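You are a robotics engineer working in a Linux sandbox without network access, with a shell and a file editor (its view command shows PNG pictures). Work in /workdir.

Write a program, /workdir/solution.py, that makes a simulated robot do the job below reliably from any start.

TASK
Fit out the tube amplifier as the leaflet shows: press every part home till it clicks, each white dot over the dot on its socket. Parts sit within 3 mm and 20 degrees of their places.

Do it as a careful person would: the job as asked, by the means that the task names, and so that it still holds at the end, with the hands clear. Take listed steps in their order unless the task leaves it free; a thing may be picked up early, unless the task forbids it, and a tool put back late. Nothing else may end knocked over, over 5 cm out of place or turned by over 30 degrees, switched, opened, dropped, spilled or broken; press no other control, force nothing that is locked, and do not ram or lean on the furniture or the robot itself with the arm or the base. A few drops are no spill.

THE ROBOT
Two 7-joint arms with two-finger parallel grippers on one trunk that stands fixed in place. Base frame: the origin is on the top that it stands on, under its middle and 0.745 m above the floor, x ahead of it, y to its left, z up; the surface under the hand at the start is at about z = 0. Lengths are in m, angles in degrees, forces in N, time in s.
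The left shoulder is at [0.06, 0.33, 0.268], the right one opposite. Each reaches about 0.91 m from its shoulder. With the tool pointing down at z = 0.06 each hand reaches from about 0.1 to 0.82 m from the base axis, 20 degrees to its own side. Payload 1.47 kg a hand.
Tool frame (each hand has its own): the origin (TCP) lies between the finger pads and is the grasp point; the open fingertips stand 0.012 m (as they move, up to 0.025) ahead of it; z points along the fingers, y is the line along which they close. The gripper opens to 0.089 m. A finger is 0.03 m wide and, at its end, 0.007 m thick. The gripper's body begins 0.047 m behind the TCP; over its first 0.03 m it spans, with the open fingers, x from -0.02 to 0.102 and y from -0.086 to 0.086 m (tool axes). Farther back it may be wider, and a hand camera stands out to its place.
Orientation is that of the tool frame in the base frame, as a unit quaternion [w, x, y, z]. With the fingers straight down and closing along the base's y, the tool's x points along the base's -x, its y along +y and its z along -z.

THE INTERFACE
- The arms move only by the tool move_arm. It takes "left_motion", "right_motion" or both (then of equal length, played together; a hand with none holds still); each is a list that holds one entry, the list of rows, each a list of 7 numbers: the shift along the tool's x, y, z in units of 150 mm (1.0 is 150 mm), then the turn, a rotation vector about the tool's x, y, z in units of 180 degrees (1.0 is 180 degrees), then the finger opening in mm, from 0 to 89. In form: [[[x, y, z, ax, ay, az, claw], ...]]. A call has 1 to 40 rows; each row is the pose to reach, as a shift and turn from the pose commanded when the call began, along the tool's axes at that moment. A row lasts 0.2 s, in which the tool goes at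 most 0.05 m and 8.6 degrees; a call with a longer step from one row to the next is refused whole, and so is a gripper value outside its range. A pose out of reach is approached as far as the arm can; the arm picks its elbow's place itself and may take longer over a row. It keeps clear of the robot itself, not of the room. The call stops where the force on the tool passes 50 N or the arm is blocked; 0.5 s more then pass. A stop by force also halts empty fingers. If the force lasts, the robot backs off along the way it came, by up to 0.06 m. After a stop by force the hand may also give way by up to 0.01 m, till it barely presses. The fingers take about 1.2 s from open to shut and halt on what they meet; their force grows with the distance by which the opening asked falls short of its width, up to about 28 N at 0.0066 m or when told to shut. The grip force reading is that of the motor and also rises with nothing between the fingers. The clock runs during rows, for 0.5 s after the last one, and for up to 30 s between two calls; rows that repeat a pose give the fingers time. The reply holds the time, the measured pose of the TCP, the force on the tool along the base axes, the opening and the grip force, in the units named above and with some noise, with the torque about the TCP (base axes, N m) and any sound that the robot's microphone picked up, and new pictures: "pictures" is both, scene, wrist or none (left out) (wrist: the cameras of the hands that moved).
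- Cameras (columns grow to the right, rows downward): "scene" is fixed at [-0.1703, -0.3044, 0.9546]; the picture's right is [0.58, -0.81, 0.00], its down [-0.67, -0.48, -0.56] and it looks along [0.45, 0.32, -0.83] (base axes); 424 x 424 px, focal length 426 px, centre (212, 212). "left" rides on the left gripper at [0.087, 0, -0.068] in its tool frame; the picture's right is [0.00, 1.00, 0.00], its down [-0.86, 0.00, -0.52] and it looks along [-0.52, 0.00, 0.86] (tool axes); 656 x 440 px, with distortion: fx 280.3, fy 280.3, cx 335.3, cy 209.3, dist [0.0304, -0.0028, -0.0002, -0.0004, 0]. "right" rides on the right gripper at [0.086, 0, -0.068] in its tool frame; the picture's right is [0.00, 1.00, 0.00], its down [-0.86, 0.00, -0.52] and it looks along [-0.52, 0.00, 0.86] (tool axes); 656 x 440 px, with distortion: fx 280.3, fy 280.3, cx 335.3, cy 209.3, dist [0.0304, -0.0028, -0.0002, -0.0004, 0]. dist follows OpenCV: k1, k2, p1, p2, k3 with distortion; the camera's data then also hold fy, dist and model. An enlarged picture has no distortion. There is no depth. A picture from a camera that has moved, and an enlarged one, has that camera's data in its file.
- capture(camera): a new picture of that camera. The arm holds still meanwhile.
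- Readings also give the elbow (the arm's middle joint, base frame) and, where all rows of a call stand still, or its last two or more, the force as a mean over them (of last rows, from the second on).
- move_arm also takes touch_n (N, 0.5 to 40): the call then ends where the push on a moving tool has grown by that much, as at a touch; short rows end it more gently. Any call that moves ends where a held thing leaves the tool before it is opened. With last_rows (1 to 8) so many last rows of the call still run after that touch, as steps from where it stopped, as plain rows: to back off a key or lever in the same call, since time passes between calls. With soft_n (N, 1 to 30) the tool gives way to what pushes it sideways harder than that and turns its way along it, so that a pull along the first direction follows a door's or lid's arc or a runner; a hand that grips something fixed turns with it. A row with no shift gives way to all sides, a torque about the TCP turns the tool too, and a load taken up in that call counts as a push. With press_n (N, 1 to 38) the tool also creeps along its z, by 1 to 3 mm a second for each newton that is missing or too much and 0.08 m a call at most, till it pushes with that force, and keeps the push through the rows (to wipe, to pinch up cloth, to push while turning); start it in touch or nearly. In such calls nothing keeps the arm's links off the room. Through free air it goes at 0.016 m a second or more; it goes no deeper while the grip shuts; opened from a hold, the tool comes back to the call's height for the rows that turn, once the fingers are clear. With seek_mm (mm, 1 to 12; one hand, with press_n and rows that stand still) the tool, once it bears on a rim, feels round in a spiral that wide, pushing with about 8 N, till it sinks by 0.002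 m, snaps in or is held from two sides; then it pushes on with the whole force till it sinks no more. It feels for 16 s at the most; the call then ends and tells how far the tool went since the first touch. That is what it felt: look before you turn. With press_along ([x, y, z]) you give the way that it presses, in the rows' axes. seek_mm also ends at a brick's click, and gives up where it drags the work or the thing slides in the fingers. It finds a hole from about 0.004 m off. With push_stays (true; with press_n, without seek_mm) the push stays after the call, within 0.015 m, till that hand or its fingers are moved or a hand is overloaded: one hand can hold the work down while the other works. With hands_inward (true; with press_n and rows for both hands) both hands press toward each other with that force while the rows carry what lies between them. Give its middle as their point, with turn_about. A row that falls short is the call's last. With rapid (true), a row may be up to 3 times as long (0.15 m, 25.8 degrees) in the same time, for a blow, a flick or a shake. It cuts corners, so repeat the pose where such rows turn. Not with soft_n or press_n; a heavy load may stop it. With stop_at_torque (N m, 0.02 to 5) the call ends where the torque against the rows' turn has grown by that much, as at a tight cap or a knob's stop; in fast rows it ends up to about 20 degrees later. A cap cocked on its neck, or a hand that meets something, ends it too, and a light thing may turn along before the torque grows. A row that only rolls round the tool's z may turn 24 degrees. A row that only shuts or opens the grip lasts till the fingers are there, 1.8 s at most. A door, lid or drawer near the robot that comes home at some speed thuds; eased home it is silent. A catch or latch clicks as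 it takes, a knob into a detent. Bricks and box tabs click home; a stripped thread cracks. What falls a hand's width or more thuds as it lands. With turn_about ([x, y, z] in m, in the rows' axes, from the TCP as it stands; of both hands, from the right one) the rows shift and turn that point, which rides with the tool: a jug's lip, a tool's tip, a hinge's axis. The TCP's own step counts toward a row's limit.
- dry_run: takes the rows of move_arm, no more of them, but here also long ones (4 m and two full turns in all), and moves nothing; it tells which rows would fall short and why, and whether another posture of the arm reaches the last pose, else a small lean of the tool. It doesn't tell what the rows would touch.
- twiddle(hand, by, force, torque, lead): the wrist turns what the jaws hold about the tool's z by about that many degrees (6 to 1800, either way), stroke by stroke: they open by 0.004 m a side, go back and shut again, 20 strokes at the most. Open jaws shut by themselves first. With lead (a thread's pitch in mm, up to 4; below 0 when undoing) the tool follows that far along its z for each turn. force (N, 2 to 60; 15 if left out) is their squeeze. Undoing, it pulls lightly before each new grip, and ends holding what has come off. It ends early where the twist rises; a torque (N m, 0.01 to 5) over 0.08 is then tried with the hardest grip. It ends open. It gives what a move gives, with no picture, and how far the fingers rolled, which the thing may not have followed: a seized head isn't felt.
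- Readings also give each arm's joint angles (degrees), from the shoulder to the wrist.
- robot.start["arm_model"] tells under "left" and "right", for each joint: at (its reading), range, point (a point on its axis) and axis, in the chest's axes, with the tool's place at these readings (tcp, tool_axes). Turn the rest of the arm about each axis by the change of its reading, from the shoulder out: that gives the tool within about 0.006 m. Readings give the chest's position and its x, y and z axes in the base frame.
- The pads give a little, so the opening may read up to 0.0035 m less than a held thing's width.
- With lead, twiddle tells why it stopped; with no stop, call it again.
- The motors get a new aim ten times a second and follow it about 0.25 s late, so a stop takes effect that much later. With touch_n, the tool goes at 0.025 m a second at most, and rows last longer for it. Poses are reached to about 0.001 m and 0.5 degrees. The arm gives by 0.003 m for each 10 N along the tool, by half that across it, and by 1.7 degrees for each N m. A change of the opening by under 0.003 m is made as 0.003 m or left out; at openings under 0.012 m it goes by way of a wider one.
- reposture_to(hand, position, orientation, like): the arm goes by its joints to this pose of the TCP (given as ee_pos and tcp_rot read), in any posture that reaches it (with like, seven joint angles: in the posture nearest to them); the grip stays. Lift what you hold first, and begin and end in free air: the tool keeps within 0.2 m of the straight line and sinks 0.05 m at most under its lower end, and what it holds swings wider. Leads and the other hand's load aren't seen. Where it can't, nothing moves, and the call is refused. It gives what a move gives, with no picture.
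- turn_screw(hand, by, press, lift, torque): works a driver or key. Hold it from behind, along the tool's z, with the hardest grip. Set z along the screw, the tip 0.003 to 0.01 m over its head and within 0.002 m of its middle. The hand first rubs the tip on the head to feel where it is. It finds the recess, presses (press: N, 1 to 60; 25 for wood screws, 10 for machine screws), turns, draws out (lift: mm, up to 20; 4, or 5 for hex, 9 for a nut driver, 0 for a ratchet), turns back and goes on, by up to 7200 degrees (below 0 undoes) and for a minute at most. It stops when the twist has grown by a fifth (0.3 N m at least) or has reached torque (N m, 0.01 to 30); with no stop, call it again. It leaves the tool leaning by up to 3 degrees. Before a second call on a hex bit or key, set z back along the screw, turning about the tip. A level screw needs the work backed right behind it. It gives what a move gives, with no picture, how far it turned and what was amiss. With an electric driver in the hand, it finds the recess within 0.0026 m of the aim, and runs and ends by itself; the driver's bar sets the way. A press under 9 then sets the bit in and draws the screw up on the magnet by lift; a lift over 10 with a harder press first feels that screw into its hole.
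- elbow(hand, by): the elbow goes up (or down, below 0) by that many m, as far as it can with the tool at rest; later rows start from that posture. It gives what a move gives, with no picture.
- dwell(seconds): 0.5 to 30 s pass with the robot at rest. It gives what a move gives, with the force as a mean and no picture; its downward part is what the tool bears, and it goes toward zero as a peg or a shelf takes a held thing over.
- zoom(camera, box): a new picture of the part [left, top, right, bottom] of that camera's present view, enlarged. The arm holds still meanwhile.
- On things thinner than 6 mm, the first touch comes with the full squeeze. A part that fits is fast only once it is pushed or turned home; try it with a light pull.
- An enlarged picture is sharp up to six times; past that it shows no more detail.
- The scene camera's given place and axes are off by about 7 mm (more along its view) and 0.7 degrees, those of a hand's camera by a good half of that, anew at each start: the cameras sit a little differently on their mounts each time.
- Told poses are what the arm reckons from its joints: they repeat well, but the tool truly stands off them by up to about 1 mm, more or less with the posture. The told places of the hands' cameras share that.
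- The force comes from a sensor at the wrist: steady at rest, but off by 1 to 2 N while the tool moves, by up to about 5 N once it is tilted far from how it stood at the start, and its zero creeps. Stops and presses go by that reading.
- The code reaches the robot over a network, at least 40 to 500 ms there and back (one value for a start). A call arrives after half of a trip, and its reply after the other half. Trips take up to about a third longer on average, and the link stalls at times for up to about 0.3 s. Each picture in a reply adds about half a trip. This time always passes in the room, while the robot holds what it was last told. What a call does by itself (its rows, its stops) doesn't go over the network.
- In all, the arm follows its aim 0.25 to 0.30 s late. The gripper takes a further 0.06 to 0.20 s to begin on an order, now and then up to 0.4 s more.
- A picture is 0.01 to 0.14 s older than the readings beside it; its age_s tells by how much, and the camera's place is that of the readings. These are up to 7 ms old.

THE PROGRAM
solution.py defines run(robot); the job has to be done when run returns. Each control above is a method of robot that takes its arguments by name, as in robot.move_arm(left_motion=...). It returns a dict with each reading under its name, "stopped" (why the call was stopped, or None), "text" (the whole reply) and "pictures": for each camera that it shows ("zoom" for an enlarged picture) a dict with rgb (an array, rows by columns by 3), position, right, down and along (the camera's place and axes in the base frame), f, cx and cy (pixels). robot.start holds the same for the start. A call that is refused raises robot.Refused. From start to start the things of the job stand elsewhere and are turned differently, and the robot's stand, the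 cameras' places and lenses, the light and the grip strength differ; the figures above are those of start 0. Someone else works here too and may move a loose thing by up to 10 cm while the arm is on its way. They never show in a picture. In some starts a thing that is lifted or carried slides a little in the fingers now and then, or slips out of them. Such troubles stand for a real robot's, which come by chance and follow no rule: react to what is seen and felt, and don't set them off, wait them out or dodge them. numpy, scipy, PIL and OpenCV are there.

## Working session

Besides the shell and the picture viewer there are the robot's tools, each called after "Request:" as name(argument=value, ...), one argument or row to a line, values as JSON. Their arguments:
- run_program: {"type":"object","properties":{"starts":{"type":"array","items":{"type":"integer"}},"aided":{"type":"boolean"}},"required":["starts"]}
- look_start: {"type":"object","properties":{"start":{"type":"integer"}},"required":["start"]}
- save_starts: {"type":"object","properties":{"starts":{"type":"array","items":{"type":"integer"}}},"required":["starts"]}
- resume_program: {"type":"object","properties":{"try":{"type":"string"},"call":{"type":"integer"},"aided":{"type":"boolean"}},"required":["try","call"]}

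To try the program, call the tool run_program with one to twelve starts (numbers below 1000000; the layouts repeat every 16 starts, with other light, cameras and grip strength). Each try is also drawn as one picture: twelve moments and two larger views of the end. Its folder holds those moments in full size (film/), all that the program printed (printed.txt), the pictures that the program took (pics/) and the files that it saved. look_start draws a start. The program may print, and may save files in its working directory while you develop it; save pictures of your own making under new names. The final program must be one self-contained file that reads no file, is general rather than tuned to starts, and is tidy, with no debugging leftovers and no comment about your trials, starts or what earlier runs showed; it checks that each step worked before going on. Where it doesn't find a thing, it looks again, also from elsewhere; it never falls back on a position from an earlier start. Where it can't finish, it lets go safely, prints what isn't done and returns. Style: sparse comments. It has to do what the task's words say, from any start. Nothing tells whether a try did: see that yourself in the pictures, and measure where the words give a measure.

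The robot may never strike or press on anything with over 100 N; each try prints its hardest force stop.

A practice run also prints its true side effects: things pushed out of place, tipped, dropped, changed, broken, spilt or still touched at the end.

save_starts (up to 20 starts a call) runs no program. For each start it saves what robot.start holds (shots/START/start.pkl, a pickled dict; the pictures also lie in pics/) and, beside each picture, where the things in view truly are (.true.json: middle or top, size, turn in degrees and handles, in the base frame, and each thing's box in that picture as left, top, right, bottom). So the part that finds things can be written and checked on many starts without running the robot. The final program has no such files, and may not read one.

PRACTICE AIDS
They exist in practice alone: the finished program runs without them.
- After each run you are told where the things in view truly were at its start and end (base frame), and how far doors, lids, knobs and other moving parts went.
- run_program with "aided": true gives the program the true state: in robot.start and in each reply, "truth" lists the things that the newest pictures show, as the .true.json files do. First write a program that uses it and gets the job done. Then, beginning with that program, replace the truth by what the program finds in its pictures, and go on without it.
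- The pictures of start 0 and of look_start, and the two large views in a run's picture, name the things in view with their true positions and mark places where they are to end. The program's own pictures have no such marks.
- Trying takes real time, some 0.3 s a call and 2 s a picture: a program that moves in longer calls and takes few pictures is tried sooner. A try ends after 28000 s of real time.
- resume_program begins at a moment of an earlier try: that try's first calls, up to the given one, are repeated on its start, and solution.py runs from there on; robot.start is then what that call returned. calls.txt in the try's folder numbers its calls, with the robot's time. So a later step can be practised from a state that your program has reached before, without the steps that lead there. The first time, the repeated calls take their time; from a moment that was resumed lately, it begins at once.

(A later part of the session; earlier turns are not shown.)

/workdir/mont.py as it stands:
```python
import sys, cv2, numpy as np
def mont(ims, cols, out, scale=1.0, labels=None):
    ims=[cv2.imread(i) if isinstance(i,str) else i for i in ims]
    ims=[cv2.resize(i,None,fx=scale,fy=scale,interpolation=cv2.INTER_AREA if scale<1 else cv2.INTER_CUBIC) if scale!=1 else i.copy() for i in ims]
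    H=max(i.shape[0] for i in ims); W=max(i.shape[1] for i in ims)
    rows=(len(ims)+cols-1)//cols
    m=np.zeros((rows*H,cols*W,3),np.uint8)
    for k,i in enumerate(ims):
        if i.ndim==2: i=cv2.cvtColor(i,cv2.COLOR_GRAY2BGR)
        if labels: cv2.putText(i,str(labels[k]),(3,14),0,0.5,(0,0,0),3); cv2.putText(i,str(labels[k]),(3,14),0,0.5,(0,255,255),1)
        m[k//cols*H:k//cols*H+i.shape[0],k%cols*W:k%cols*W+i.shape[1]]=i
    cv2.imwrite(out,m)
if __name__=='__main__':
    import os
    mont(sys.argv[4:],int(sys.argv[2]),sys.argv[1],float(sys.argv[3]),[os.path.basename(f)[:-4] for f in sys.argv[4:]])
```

```bash
mkdir -p /workdir/src && cd /workdir && cat > src/a_base.py <<'EOF'
"""Fit out the tube amplifier: find the parts, stand them up between the two hands, press them home."""
import itertools
from dataclasses import dataclass, field

import cv2
import numpy as np
from scipy.optimize import least_squares
from scipy.spatial.transform import Rotation

X, Y, Z = np.eye(3)
DOWN = np.diag([-1.0, 1.0, -1.0])
OPEN = 0.089


class Setback(Exception):
    """A step did not work out; the caller looks again and retries."""


def unit(v):
    v = np.asarray(v, float)
    return v / max(np.linalg.norm(v), 1e-12)


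def cross(a, b):
    return np.array([a[1] * b[2] - a[2] * b[1], a[2] * b[0] - a[0] * b[2], a[0] * b[1] - a[1] * b[0]])


def rodrigues(w):
    return cv2.Rodrigues(np.asarray(w, float))[0]


def rotvec(R):
    return Rotation.from_matrix(R).as_rotvec()


def turn(axis, degrees):
    return rodrigues(unit(axis) * np.radians(degrees))


def wrap(degrees):
    return (degrees + 180.0) % 360.0 - 180.0


def heading(v):
    return float(np.degrees(np.arctan2(v[1], v[0])))


def level(degrees):
    return np.array([np.cos(np.radians(degrees)), np.sin(np.radians(degrees)), 0.0])


def angle(a, b):
    return float(np.degrees(np.arccos(np.clip(unit(a) @ unit(b), -1, 1))))


def swing(a, b):
    """Rotation vector of the shortest turn from direction a to direction b."""
    return unit(cross(a, b)) * np.radians(angle(a, b))


def frame(z, x):
    z = unit(z)
    x = unit(x - (x @ z) * z)
    return np.column_stack([x, cross(z, x), z])


def pointing_down(camera_side):
    return frame(-Z, level(camera_side))


@dataclass
class Pose:
    p: np.ndarray = field(default_factory=lambda: np.zeros(3))
    R: np.ndarray = field(default_factory=lambda: np.eye(3))

    def __matmul__(self, other):
        return Pose(self.p + self.R @ other.p, self.R @ other.R)

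    def inverse(self):
        return Pose(-self.R.T @ self.p, self.R.T)

    def apply(self, points):
        return np.asarray(points) @ self.R.T + self.p

    def local(self, points):
        return (np.asarray(points) - self.p) @ self.R

    def shifted(self, by):
        return Pose(self.p + by, self.R)

    def advanced(self, by):
        return self.shifted(by * self.axis)

    def rolled(self, degrees):
        return Pose(self.p, self.R @ turn(Z, degrees))

    def gap(self, other):
        return np.linalg.norm(self.p - other.p), np.degrees(np.linalg.norm(rotvec(self.R.T @ other.R)))

    @property
    def axis(self):
        return self.R[:, 2]
EOF
cat > src/b_arm.py <<'EOF'


# ---------------------------------------------------------------- arms

class Chain:
    """Kinematics of one arm, used to foresee whether a path stays in reach."""

    def __init__(self, model, chest):
        self.chest = chest
        self.at = np.radians(model["at"])
        self.low, self.high = np.radians(model["range"]).T
        self.points = np.array(model["point"])
        self.axes = np.array([unit(a) for a in model["axis"]])
        self.tool = Pose(np.array(model["tcp"]), np.array(model["tool_axes"]).T)

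    def forward(self, q):
        R, p = self.chest.R, self.chest.p
        points, axes = np.empty((7, 3)), np.empty((7, 3))
        for i in range(7):
            points[i], axes[i] = R @ self.points[i] + p, R @ self.axes[i]
            R = R @ rodrigues(self.axes[i] * (q[i] - self.at[i]))
            p = points[i] - R @ self.points[i]
        return Pose(p, R) @ self.tool, points, axes

    def step_to(self, q, goal, rounds=3):
        for _ in range(rounds):
            tool, points, axes = self.forward(q)
            error = np.r_[goal.p - tool.p, 0.25 * cv2.Rodrigues(goal.R @ tool.R.T)[0].ravel()]
            if np.abs(error).max() < 0.001:
                break
            J = np.vstack([np.cross(axes, tool.p - points).T, 0.25 * axes.T])
            move = J.T @ np.linalg.solve(J @ J.T + 1e-4 * np.eye(6), error)
            J = J * ((q + move > self.low) & (q + move < self.high))
            move = J.T @ np.linalg.solve(J @ J.T + 1e-4 * np.eye(6), error)
            q = np.clip(q + move * min(1.0, 0.5 / max(np.abs(move).max(), 1e-9)), self.low, self.high)
        else:
            tool = self.forward(q)[0]
            error = np.r_[goal.p - tool.p, 0.25 * cv2.Rodrigues(goal.R @ tool.R.T)[0].ravel()]
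        return q, np.abs(error).max()

    def strain(self, q):
        """Grows as a joint nears its end or the elbow straightens."""
        room = np.degrees(np.minimum(q - self.low, self.high - q))
        room[3] = min(room[3] * 2, np.degrees(q[3]) - 25)
        return float(np.sum(np.clip(1 - room / 20, 0, None) ** 2))

    def follow(self, q, poses):
        """Joint angles at the end of a path and the worst strain on it; infinite if out of reach."""
        worst = 0.0
        for pose in poses:
            q, error = self.step_to(q, pose, 5)
            if error > 0.003:
                return q, np.inf
            worst = max(worst, self.strain(q))
        return q, 0.5 * worst + self.strain(q)


def between(a, b, laps=0, stride=0.04, twist=7.5):
    """Poses from a to b: the lean and the yaw change evenly, with extra whole laps of yaw."""
    leans = [swing(-Z, pose.axis) for pose in (a, b)]
    yaws = [heading((rodrigues(-lean) @ pose.R)[:, 0]) for lean, pose in zip(leans, (a, b))]
    sweep = wrap(yaws[1] - yaws[0]) + 360 * laps
    turning = abs(sweep) + np.degrees(np.linalg.norm(leans[1] - leans[0]))
    count = int(np.ceil(max(np.linalg.norm(b.p - a.p) / stride, turning / twist, 1)))
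    return [Pose(a.p + t * (b.p - a.p),
                 rodrigues(leans[0] + t * (leans[1] - leans[0])) @ pointing_down(yaws[0] + t * sweep))
            for t in np.arange(1, count + 1) / count]


class View:
    """An undistorted picture with its camera."""

    def __init__(self, picture, hand=None, tool=None, opening=OPEN):
        self.hand, self.tool, self.opening = hand, tool, opening
        self.rgb = np.ascontiguousarray(picture["rgb"][:, :, :3])
        self.f = float(picture["f"])
        self.centre = np.array([picture["cx"], picture["cy"]], float) - 0.5
        if "dist" in picture:
            K = np.array([[self.f, 0, self.centre[0]], [0, picture.get("fy", self.f), self.centre[1]], [0, 0, 1]])
            plain = K.copy()
            plain[1, 1] = self.f
            maps = cv2.initUndistortRectifyMap(K, np.asarray(picture["dist"], float), None, plain,
                                               self.rgb.shape[1::-1], cv2.CV_32FC1)
            self.rgb = cv2.remap(self.rgb, *maps, cv2.INTER_CUBIC, borderMode=cv2.BORDER_REPLICATE)
        self.told = Pose(np.array(picture["position"], float),
                         frame(np.array(picture["along"]), np.array(picture["right"])))
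        self.pose = self.told
        self.size = np.array(self.rgb.shape[1::-1])
        self.cache = {}

    def project(self, points):
        c = self.pose.local(points)
        return self.centre + self.f * c[..., :2] / np.maximum(c[..., 2:], 1e-3)

    def rays(self, pixels):
        d = (np.asarray(pixels, float) - self.centre) / self.f
        return np.concatenate([d, np.ones(d.shape[:-1] + (1,))], -1) @ self.pose.R.T

    def on_plane(self, pixels, z):
        d = self.rays(pixels)
        return self.pose.p + d * ((z - self.pose.p[2]) / np.minimum(d[..., 2:], -1e-3))

    def inside(self, pixels, margin=0):
        return np.all((pixels >= margin) & (pixels <= self.size - 1 - margin), -1)


class Hand:
    """One arm with its gripper and camera."""

    def __init__(self, robot, name):
        start = robot.start
        self.robot, self.name = robot, name
        self.side = 1 if name == "left" else -1
        chest = Pose(np.array(start["chest position"]), np.array(start["chest axes"]).T)
        self.chain = Chain(start["arm_model"][name], chest)
        self.shoulder = chest.apply(self.chain.points[0])
        self.asked = OPEN
        self.aim = None
        self.read(start)
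        self.aim = self.tool
        first = View(start["pictures"][name])
        self.mount = self.tool.inverse() @ first.told
        self.lens = first.f, first.centre, first.size
        self.trim = Pose()
        self.held = None

    def read(self, reply):
        w, x, y, z = reply[self.name + "_tcp_rot"]
        self.tool = Pose(np.array(reply[self.name + "_ee_pos"], float), Rotation.from_quat([x, y, z, w]).as_matrix())
        self.q = np.radians(reply[self.name + "_joint angles"])
        self.force = np.array(reply[self.name + "_contact_force"], float)
        self.width = float(reply[self.name + "_grip_width"])
        self.reply = reply

    def rows(self, poses, opening):
        steps = [self.aim.inverse() @ pose for pose in poses]
        return [[*map(float, s.p / 0.15), *map(float, rotvec(s.R) / np.pi), 1000 * float(opening)] for s in steps]

    def play(self, poses, opening=None, **options):
        """Run one call; the aim is taken from the readings whenever the tool did not get there."""
        opening = self.asked if opening is None else float(np.clip(opening, 0, OPEN))
        reply = self.robot.move_arm(**{self.name + "_motion": [self.rows(poses, opening)]}, **options)
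        self.asked = opening
        self.read(reply)
        off, turned = self.tool.gap(poses[-1])
        steered = any(key in options for key in ("press_n", "soft_n"))
        self.aim = poses[-1] if off < 0.002 and turned < 1 and not (reply["stopped"] or steered) else self.tool
        return reply

    def run(self, poses, opening=None, picture=False, **options):
        """Follow a path of any length, in as many calls as it needs."""
        poses = list(poses)
        while True:
            count = 1
            while count < min(len(poses), 38) and self.aim.gap(poses[count])[1] < 165:
                count += 1
            part, poses = poses[:count], poses[count:]
            lead = between(self.aim, part[0], stride=0.047, twist=8.3)[:-1]
            rows = (lead + part + ([] if poses else part[-1:]))[:40]
            extra = {"pictures": "wrist"} if picture and not poses else {}
            reply = self.play(rows, opening, **options, **extra)
            if reply["stopped"] or not poses:
                return reply

    def route(self, goals, start=None, q=None, coarse=False):
        """The path through the goals that winds the wrist least badly: (poses, last joints, strain)."""
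        start, q = (self.aim, self.q) if start is None else (start, q)
        poses, total = [], 0.0
        for goal in goals:
            best = None
            for laps in (0, 1, -1):
                rough = between(start, goal, laps, 0.08, 20)
                if len(rough) > 24:
                    continue
                end, strain = self.chain.follow(q, rough)
                strain += 0.002 * len(rough)
                if best is None or strain < best[0]:
                    best = strain, laps, end
                if strain < 0.1:
                    break
            total += best[0]
            if not np.isfinite(total):
                return [], q, np.inf
            if not coarse:
                poses += between(start, goal, best[1])
            start, q = goal, best[2]
        return poses, q, total

    def go(self, *goals, opening=None, picture=False):
        poses, _, strain = self.route(goals)
        if not np.isfinite(strain):
            raise Setback(f"the {self.name} hand cannot reach its goal")
        reply = self.run(poses, opening, picture)
        off, turned = self.tool.gap(goals[-1])
        if reply["stopped"] or off > 0.006 or turned > 2.5:
            raise Setback(f"the {self.name} hand stopped short: {reply['stopped']}")
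        return self.view(reply["pictures"][self.name]) if picture else None

    def view(self, picture):
        view = View(picture, self.name, self.tool, self.width)
        view.pose = view.told @ self.trim
        return view

    def camera_at(self, eye, target, side):
        """Tool pose that puts the camera at eye, on the given side of the tool, with target clear of the fingers."""
        sight = frame(target - eye, cross(Z, -level(side)))
        return Pose(np.asarray(eye, float), sight.copy() @ turn(X, -12)) @ self.mount.inverse()

    def capture(self):
        return self.view(self.robot.capture(camera=self.name)["pictures"][self.name])

    def zoom(self, points):
        """Enlarged picture that holds the given points."""
        f, centre, size = self.lens
        c = (self.tool @ self.mount @ self.trim).local(points)
        pixels = centre + f * c[:, :2] / np.maximum(c[:, 2:], 0.01)
        middle = (pixels.min(0) + pixels.max(0)) / 2
        half = size / 2 * np.clip(np.max(np.ptp(pixels, axis=0) / size), 1 / 5, 1)
        middle = np.clip(middle, half, size - half)
        box = [float(round(v, 1)) for v in (*(middle - half), *(middle + half))]
        return self.view(self.robot.zoom(camera=self.name, box=box)["pictures"]["zoom"])
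EOF
cat > build.py <<'EOF'
import sys, glob
main=sys.argv[1] if len(sys.argv)>1 else None
s=''.join(open(f).read() for f in sorted(glob.glob('/workdir/src/*.py')))
open('/workdir/lib.py','w').write(s)
if main and main!='lib':
    s+='\n\n'+open(main).read()
if main!='lib':
    open('/workdir/solution.py','w').write(s)
EOF
mkdir -p exp; cat > exp/collect.py <<'EOF'
import pickle, time
def run(robot):
    t0=time.time()
    L,R=Hand(robot,'left'),Hand(robot,'right')
    out={'truth':robot.start['truth'],'survey':[],'chassis':[]}
    ch=[t for t in robot.start['truth'] if t['name'].endswith('chassis')][0]
    def keep(k,v): out[k].append(v.__dict__|{'told':(v.told.p,v.told.R),'pose':None,'tool':(v.tool.p,v.tool.R)})
    def look(h,x,y,z=0.34,side=0):
        e=np.array([x,y,z]); 
        try:
            keep('survey',h.go(h.camera_at(e,e-Z,side),picture=True))
        except Setback as s: print(h.name,x,y,s)
    C=Pose(np.array([*ch['centre'][:2],0]),turn(Z,ch['yaw']))
    def chassis(h):
        mid=C.apply([0,0.035,0.05]); mid2=C.apply([0,-0.035,0.05])
        mid=C.apply([0,0,0.05])
        rad=heading(mid-h.shoulder)
        for d,z,off in [(0,0.30,0.0),(90,0.26,0.06),(-90,0.26,0.06)]:
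            e=np.array([mid[0],mid[1],z])+off*level(rad+d)
            try:
                h.go(h.camera_at(e,mid,rad+d))
                keep('chassis',h.zoom(C.apply([[x,y,0.05] for x in(-.13,.13) for y in (-.1,.1)])))
            except Setback as s: print(h.name,d,s)
    R.go(Pose(np.array([0.30,-0.42,0.32]),pointing_down(90)))
    L.go(Pose(np.array([0.30,0.30,0.32]),pointing_down(-90)))
    for x,y in [(.24,.15),(.39,.15),(.50,.2),(.54,.40),(.38,.38),(.26,.40),(.24,.60),(.38,.60),(.54,.60)]: look(L,x,y)
    L.go(Pose(np.array([0.30,0.30,0.30]),pointing_down(0)))
    chassis(L)
    L.go(Pose(np.array([0.30,0.42,0.32]),pointing_down(-90)))
    for x,y in [(.26,-.38),(.38,-.38),(.54,-.36),(.50,-.14),(.38,-.12),(.24,-.12)]: look(R,x,y)
    chassis(R)
    pickle.dump(out,open('data.pkl','wb'))
    print('real',time.time()-t0)
EOF
python3 build.py exp/collect.py; python3 - <<'EOF'
import pickle,time
from lib import *
class Rb: start=pickle.load(open('shots/1/start.pkl','rb'))
h=Hand(Rb,'left')
print(h.mount, h.chain.forward(h.q)[0].p-h.tool.p)
e=np.array([.4,.3,.34]); P=h.camera_at(e,e-Z,0); print(P)
t=time.time(); r=h.route([P]); print(len(r[0]),np.degrees(r[1]),r[2],time.time()-t)
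EOF
```

```text
Pose(p=array([ 0.0867    , -0.0002642 , -0.06790066]), R=array([[ 9.92119711e-04, -8.56405592e-01, -5.16302700e-01],
       [ 9.99999320e-01,  1.16618647e-03, -1.28017542e-05],
       [ 6.13068719e-04, -5.16302336e-01,  8.56406166e-01]])) [-0.0001725   0.00029403  0.00054608]
Pose(p=array([0.34026605, 0.29978019, 0.2474837 ]), R=array([[ 9.45036442e-01, -1.13804087e-03,  3.26963038e-01],
       [-9.92119711e-04, -9.99999320e-01, -6.13068719e-04],
       [ 3.26963513e-01,  2.54985807e-04, -9.45036928e-01]]))
27 [  8.68028639 -58.09431837  -0.82323551 162.75477227  -3.95236044
  56.41443574   9.73972552] 0.02 0.003954887390136719
```

Request:
run_program(
  starts=[0,3,6,8],
  aided=true,
)

```text
start 0: the program ran to its end; ended at 81 s after 33 calls; force stops 0; side effects: none; picture: runs/007_start0/film.png
truly, at the start (base frame, m): tube amplifier chassis middle [0.297, 0.159, 0.059], turned 177.0 degrees; black power tube middle [0.42, 0.554, 0.06], turned -82.0 degrees; black power tube middle [0.37, 0.578, 0.024], turned 15.0 degrees; black power tube middle [0.42, 0.422, 0.06], turned -60.0 degrees; black power tube middle [0.263, 0.341, 0.026], turned -132.0 degrees; brown rectifier tube middle [0.266, 0.47, 0.029], turned 137.0 degrees; blue capacitor middle [0.276, 0.557, 0.026], turned 54.0 degrees; blue capacitor middle [0.36, 0.291, 0.016], turned -73.0 degrees; small radio tube middle [0.347, -0.285, 0.02], turned -171.0 degrees; tube shield middle [0.331, -0.05, 0.024], turned -7.0 degrees; small radio tube middle [0.367, -0.119, 0.021], turned 121.0 degrees; tube shield middle [0.464, -0.132, 0.024], turned 8.0 degrees; small radio tube middle [0.285, -0.13, 0.021], turned 150.0 degrees; tube shield middle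 [0.572, -0.269, 0.014], turned 2.0 degrees; amplifier knob middle [0.22, -0.156, 0.019], turned -129.0 degrees; amplifier knob middle [0.271, -0.028, 0.019], turned -24.0 degrees
truly, at the end (base frame, m): tube amplifier chassis middle [0.297, 0.159, 0.059], turned 177.0 degrees; black power tube middle [0.42, 0.554, 0.06], turned -82.0 degrees; black power tube middle [0.37, 0.578, 0.024], turned 15.0 degrees; black power tube middle [0.42, 0.422, 0.06], turned -60.0 degrees; black power tube middle [0.263, 0.341, 0.026], turned -132.0 degrees; brown rectifier tube middle [0.266, 0.47, 0.029], turned 137.0 degrees; blue capacitor middle [0.276, 0.557, 0.026], turned 54.0 degrees; blue capacitor middle [0.36, 0.291, 0.016], turned -73.0 degrees; tube shield middle [0.331, -0.05, 0.024], turned -7.0 degrees; small radio tube middle [0.285, -0.13, 0.021], turned 150.0 degrees; tube shield middle [0.572, -0.269, 0.014], turned 2.0 degrees; amplifier knob middle [0.22, -0.156, 0.019], turned -129.0 degrees; amplifier knob middle [0.271, -0.028, 0.019], turned -24.0 degrees; pilot lamp jewel middle [0.197, 0.479, 0.019], turned -167.0 degrees; first tube amplifier parts board middle [0.335, 0.455, 0.011], turned -90.0 degrees; tube amplifier leaflet middle [0.593, 0.18, 0.133], turned -91.0 degrees
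real 84.75395894050598

start 3: the program ran to its end; ended at 76 s after 33 calls; force stops 0; side effects: none; picture: runs/007_start3/film.png
truly, at the start (base frame, m): tube amplifier chassis middle [0.309, 0.107, 0.059], turned 8.0 degrees; black power tube middle [0.457, 0.534, 0.025], turned 142.0 degrees; black power tube middle [0.469, 0.44, 0.025], turned 144.0 degrees; black power tube middle [0.42, 0.372, 0.06], turned -60.0 degrees; black power tube middle [0.416, 0.304, 0.037], turned -86.0 degrees; brown rectifier tube middle [0.287, 0.419, 0.029], turned -29.0 degrees; blue capacitor middle [0.377, 0.433, 0.027], turned 174.0 degrees; blue capacitor middle [0.293, 0.289, 0.027], turned 56.0 degrees; small radio tube middle [0.319, -0.316, 0.021], turned 69.0 degrees; tube shield middle [0.396, -0.062, 0.019], turned -149.0 degrees; small radio tube middle [0.484, -0.145, 0.017], turned 39.0 degrees; tube shield middle [0.299, -0.213, 0.024], turned -67.0 degrees; small radio tube middle [0.317, -0.272, 0.021], turned 128.0 degrees; tube shield middle [0.364, -0.25, 0.024], turned 172.0 degrees; amplifier knob middle [0.176, -0.189, 0.009], turned -145.0 degrees; amplifier knob middle [0.216, -0.072, 0.012], turned 0.0 degrees
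truly, at the end (base frame, m): tube amplifier chassis middle [0.309, 0.107, 0.059], turned 8.0 degrees; black power tube middle [0.457, 0.534, 0.025], turned 142.0 degrees; black power tube middle [0.469, 0.44, 0.025], turned 144.0 degrees; black power tube middle [0.42, 0.372, 0.06], turned -60.0 degrees; black power tube middle [0.416, 0.304, 0.037], turned -86.0 degrees; brown rectifier tube middle [0.287, 0.419, 0.029], turned -29.0 degrees; blue capacitor middle [0.377, 0.433, 0.027], turned 174.0 degrees; blue capacitor middle [0.293, 0.289, 0.027], turned 56.0 degrees; small radio tube middle [0.319, -0.316, 0.021], turned 69.0 degrees; small radio tube middle [0.484, -0.145, 0.017], turned 39.0 degrees; tube shield middle [0.299, -0.213, 0.024], turned -67.0 degrees; small radio tube middle [0.317, -0.272, 0.021], turned 128.0 degrees; tube shield middle [0.364, -0.25, 0.024], turned 172.0 degrees; amplifier knob middle [0.216, -0.072, 0.012], turned 0.0 degrees; pilot lamp jewel middle [0.141, 0.42, 0.009], turned 140.0 degrees; tube amplifier leaflet middle [0.595, 0.1, 0.133], turned -90.0 degrees
real 80.78414821624756

start 6: the program ran to its end; ended at 81 s after 33 calls; force stops 0; side effects: none; picture: runs/007_start6/film.png
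truly, at the start (base frame, m): tube amplifier chassis middle [0.283, 0.053, 0.059], turned -92.0 degrees; black power tube middle [0.367, 0.46, 0.06], turned -85.0 degrees; black power tube middle [0.556, 0.287, 0.016], turned -15.0 degrees; black power tube middle [0.318, 0.294, 0.058], turned -47.0 degrees; black power tube middle [0.459, 0.17, 0.016], turned -88.0 degrees; brown rectifier tube middle [0.493, 0.427, 0.019], turned 155.0 degrees; blue capacitor middle [0.281, 0.445, 0.048], turned -71.0 degrees; blue capacitor middle [0.509, 0.316, 0.016], turned -42.0 degrees; small radio tube middle [0.36, -0.112, 0.017], turned 54.0 degrees; tube shield middle [0.46, -0.222, 0.024], turned -5.0 degrees; small radio tube middle [0.49, -0.31, 0.015], turned -45.0 degrees; tube shield middle [0.378, -0.278, 0.024], turned 12.0 degrees; small radio tube middle [0.469, -0.154, 0.02], turned 80.0 degrees; tube shield middle [0.31, -0.31, 0.024], turned -4.0 degrees; amplifier knob middle [0.237, -0.141, 0.019], turned 31.0 degrees; amplifier knob middle [0.162, -0.256, 0.009], turned -44.0 degrees
truly, at the end (base frame, m): tube amplifier chassis middle [0.283, 0.053, 0.059], turned -92.0 degrees; black power tube middle [0.367, 0.46, 0.06], turned -85.0 degrees; black power tube middle [0.556, 0.287, 0.016], turned -15.0 degrees; black power tube middle [0.318, 0.294, 0.058], turned -47.0 degrees; black power tube middle [0.459, 0.17, 0.016], turned -88.0 degrees; brown rectifier tube middle [0.493, 0.427, 0.019], turned 155.0 degrees; blue capacitor middle [0.281, 0.445, 0.048], turned -71.0 degrees; blue capacitor middle [0.509, 0.316, 0.016], turned -42.0 degrees; tube shield middle [0.46, -0.222, 0.024], turned -5.0 degrees; small radio tube middle [0.49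, -0.31, 0.015], turned -45.0 degrees; tube shield middle [0.378, -0.278, 0.024], turned 12.0 degrees; small radio tube middle [0.469, -0.154, 0.02], turned 80.0 degrees; tube shield middle [0.31, -0.31, 0.024], turned -4.0 degrees; amplifier knob middle [0.237, -0.141, 0.019], turned 31.0 degrees; amplifier knob middle [0.162, -0.256, 0.009], turned -44.0 degrees; amplifier knob middle [0.203, -0.338, 0.019], turned -7.0 degrees
real 84.14792084693909

start 8: the program ran to its end; ended at 84 s after 34 calls; force stops 0; side effects: none; picture: runs/007_start8/film.png
truly, at the start (base frame, m): tube amplifier chassis middle [0.206, -0.033, 0.059], turned 180.0 degrees; black power tube middle [0.224, 0.184, 0.026], turned 52.0 degrees; black power tube middle [0.369, 0.317, 0.037], turned -96.0 degrees; black power tube middle [0.224, 0.09, 0.016], turned -92.0 degrees; black power tube middle [0.366, 0.157, 0.06], turned -98.0 degrees; brown rectifier tube middle [0.18, 0.268, 0.029], turned -89.0 degrees; blue capacitor middle [0.228, 0.375, 0.027], turned -109.0 degrees; blue capacitor middle [0.387, 0.066, 0.017], turned -99.0 degrees; small radio tube middle [0.34, -0.351, 0.021], turned -1.0 degrees; tube shield middle [0.416, -0.465, 0.024], turned 108.0 degrees; small radio tube middle [0.273, -0.159, 0.011], turned -56.0 degrees; tube shield middle [0.185, -0.173, 0.014], turned -32.0 degrees; small radio tube middle [0.253, -0.341, 0.02], turned -22.0 degrees; tube shield middle [0.249, -0.455, 0.024], turned -114.0 degrees; pilot lamp jewel middle [0.213, 0.328, 0.019], turned 79.0 degrees; tube amplifier leaflet middle [0.545, -0.05, 0.133], turned -90.0 degrees
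truly, at the end (base frame, m): tube amplifier chassis middle [0.206, -0.033, 0.059], turned 180.0 degrees; black power tube middle [0.224, 0.184, 0.026], turned 52.0 degrees; black power tube middle [0.369, 0.317, 0.037], turned -96.0 degrees; black power tube middle [0.224, 0.09, 0.016], turned -92.0 degrees; black power tube middle [0.366, 0.157, 0.06], turned -98.0 degrees; brown rectifier tube middle [0.18, 0.268, 0.029], turned -89.0 degrees; blue capacitor middle [0.228, 0.375, 0.027], turned -109.0 degrees; blue capacitor middle [0.387, 0.066, 0.017], turned -99.0 degrees; small radio tube middle [0.34, -0.351, 0.021], turned -1.0 degrees; tube shield middle [0.416, -0.465, 0.024], turned 108.0 degrees; small radio tube middle [0.273, -0.159, 0.011], turned -56.0 degrees; tube shield middle [0.185, -0.173, 0.014], turned -32.0 degrees; small radio tube middle [0.253, -0.341, 0.02], turned -22.0 degrees; tube shield middle [0.249, -0.455, 0.024], turned -114.0 degrees; amplifier knob middle [0.178, -0.291, 0.019], turned -113.0 degrees; amplifier knob middle [0.18, -0.345, 0.019], turned -176.0 degrees
real 90.80120086669922
```

```bash
cd /workdir; cat > dev.py <<'EOF'
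import pickle, glob, numpy as np, cv2
import lib
from lib import *
from mont import mont
np.set_printoptions(precision=4,suppress=True,linewidth=170)
def mkview(d):
    v=View.__new__(View); v.__dict__.update(d); v.told=Pose(*d['told']); v.pose=v.told; v.tool=Pose(*d['tool']); v.cache={}
    return v
def load(path):
    d=pickle.load(open(path+'/data.pkl','rb'))
    for k in ('survey','chassis'): d[k]=[mkview(x) for x in d[k]]
    return d
def bgr(im): return np.ascontiguousarray(im[:,:,::-1])
EOF
python3 - <<'EOF'
from dev import *
d=load('runs/007_start3')
mont([bgr(v.rgb) for v in d['survey']+d['chassis'][:5]],5,'tmp/m.png',0.6)
EOF
```

```text
(no output)
```

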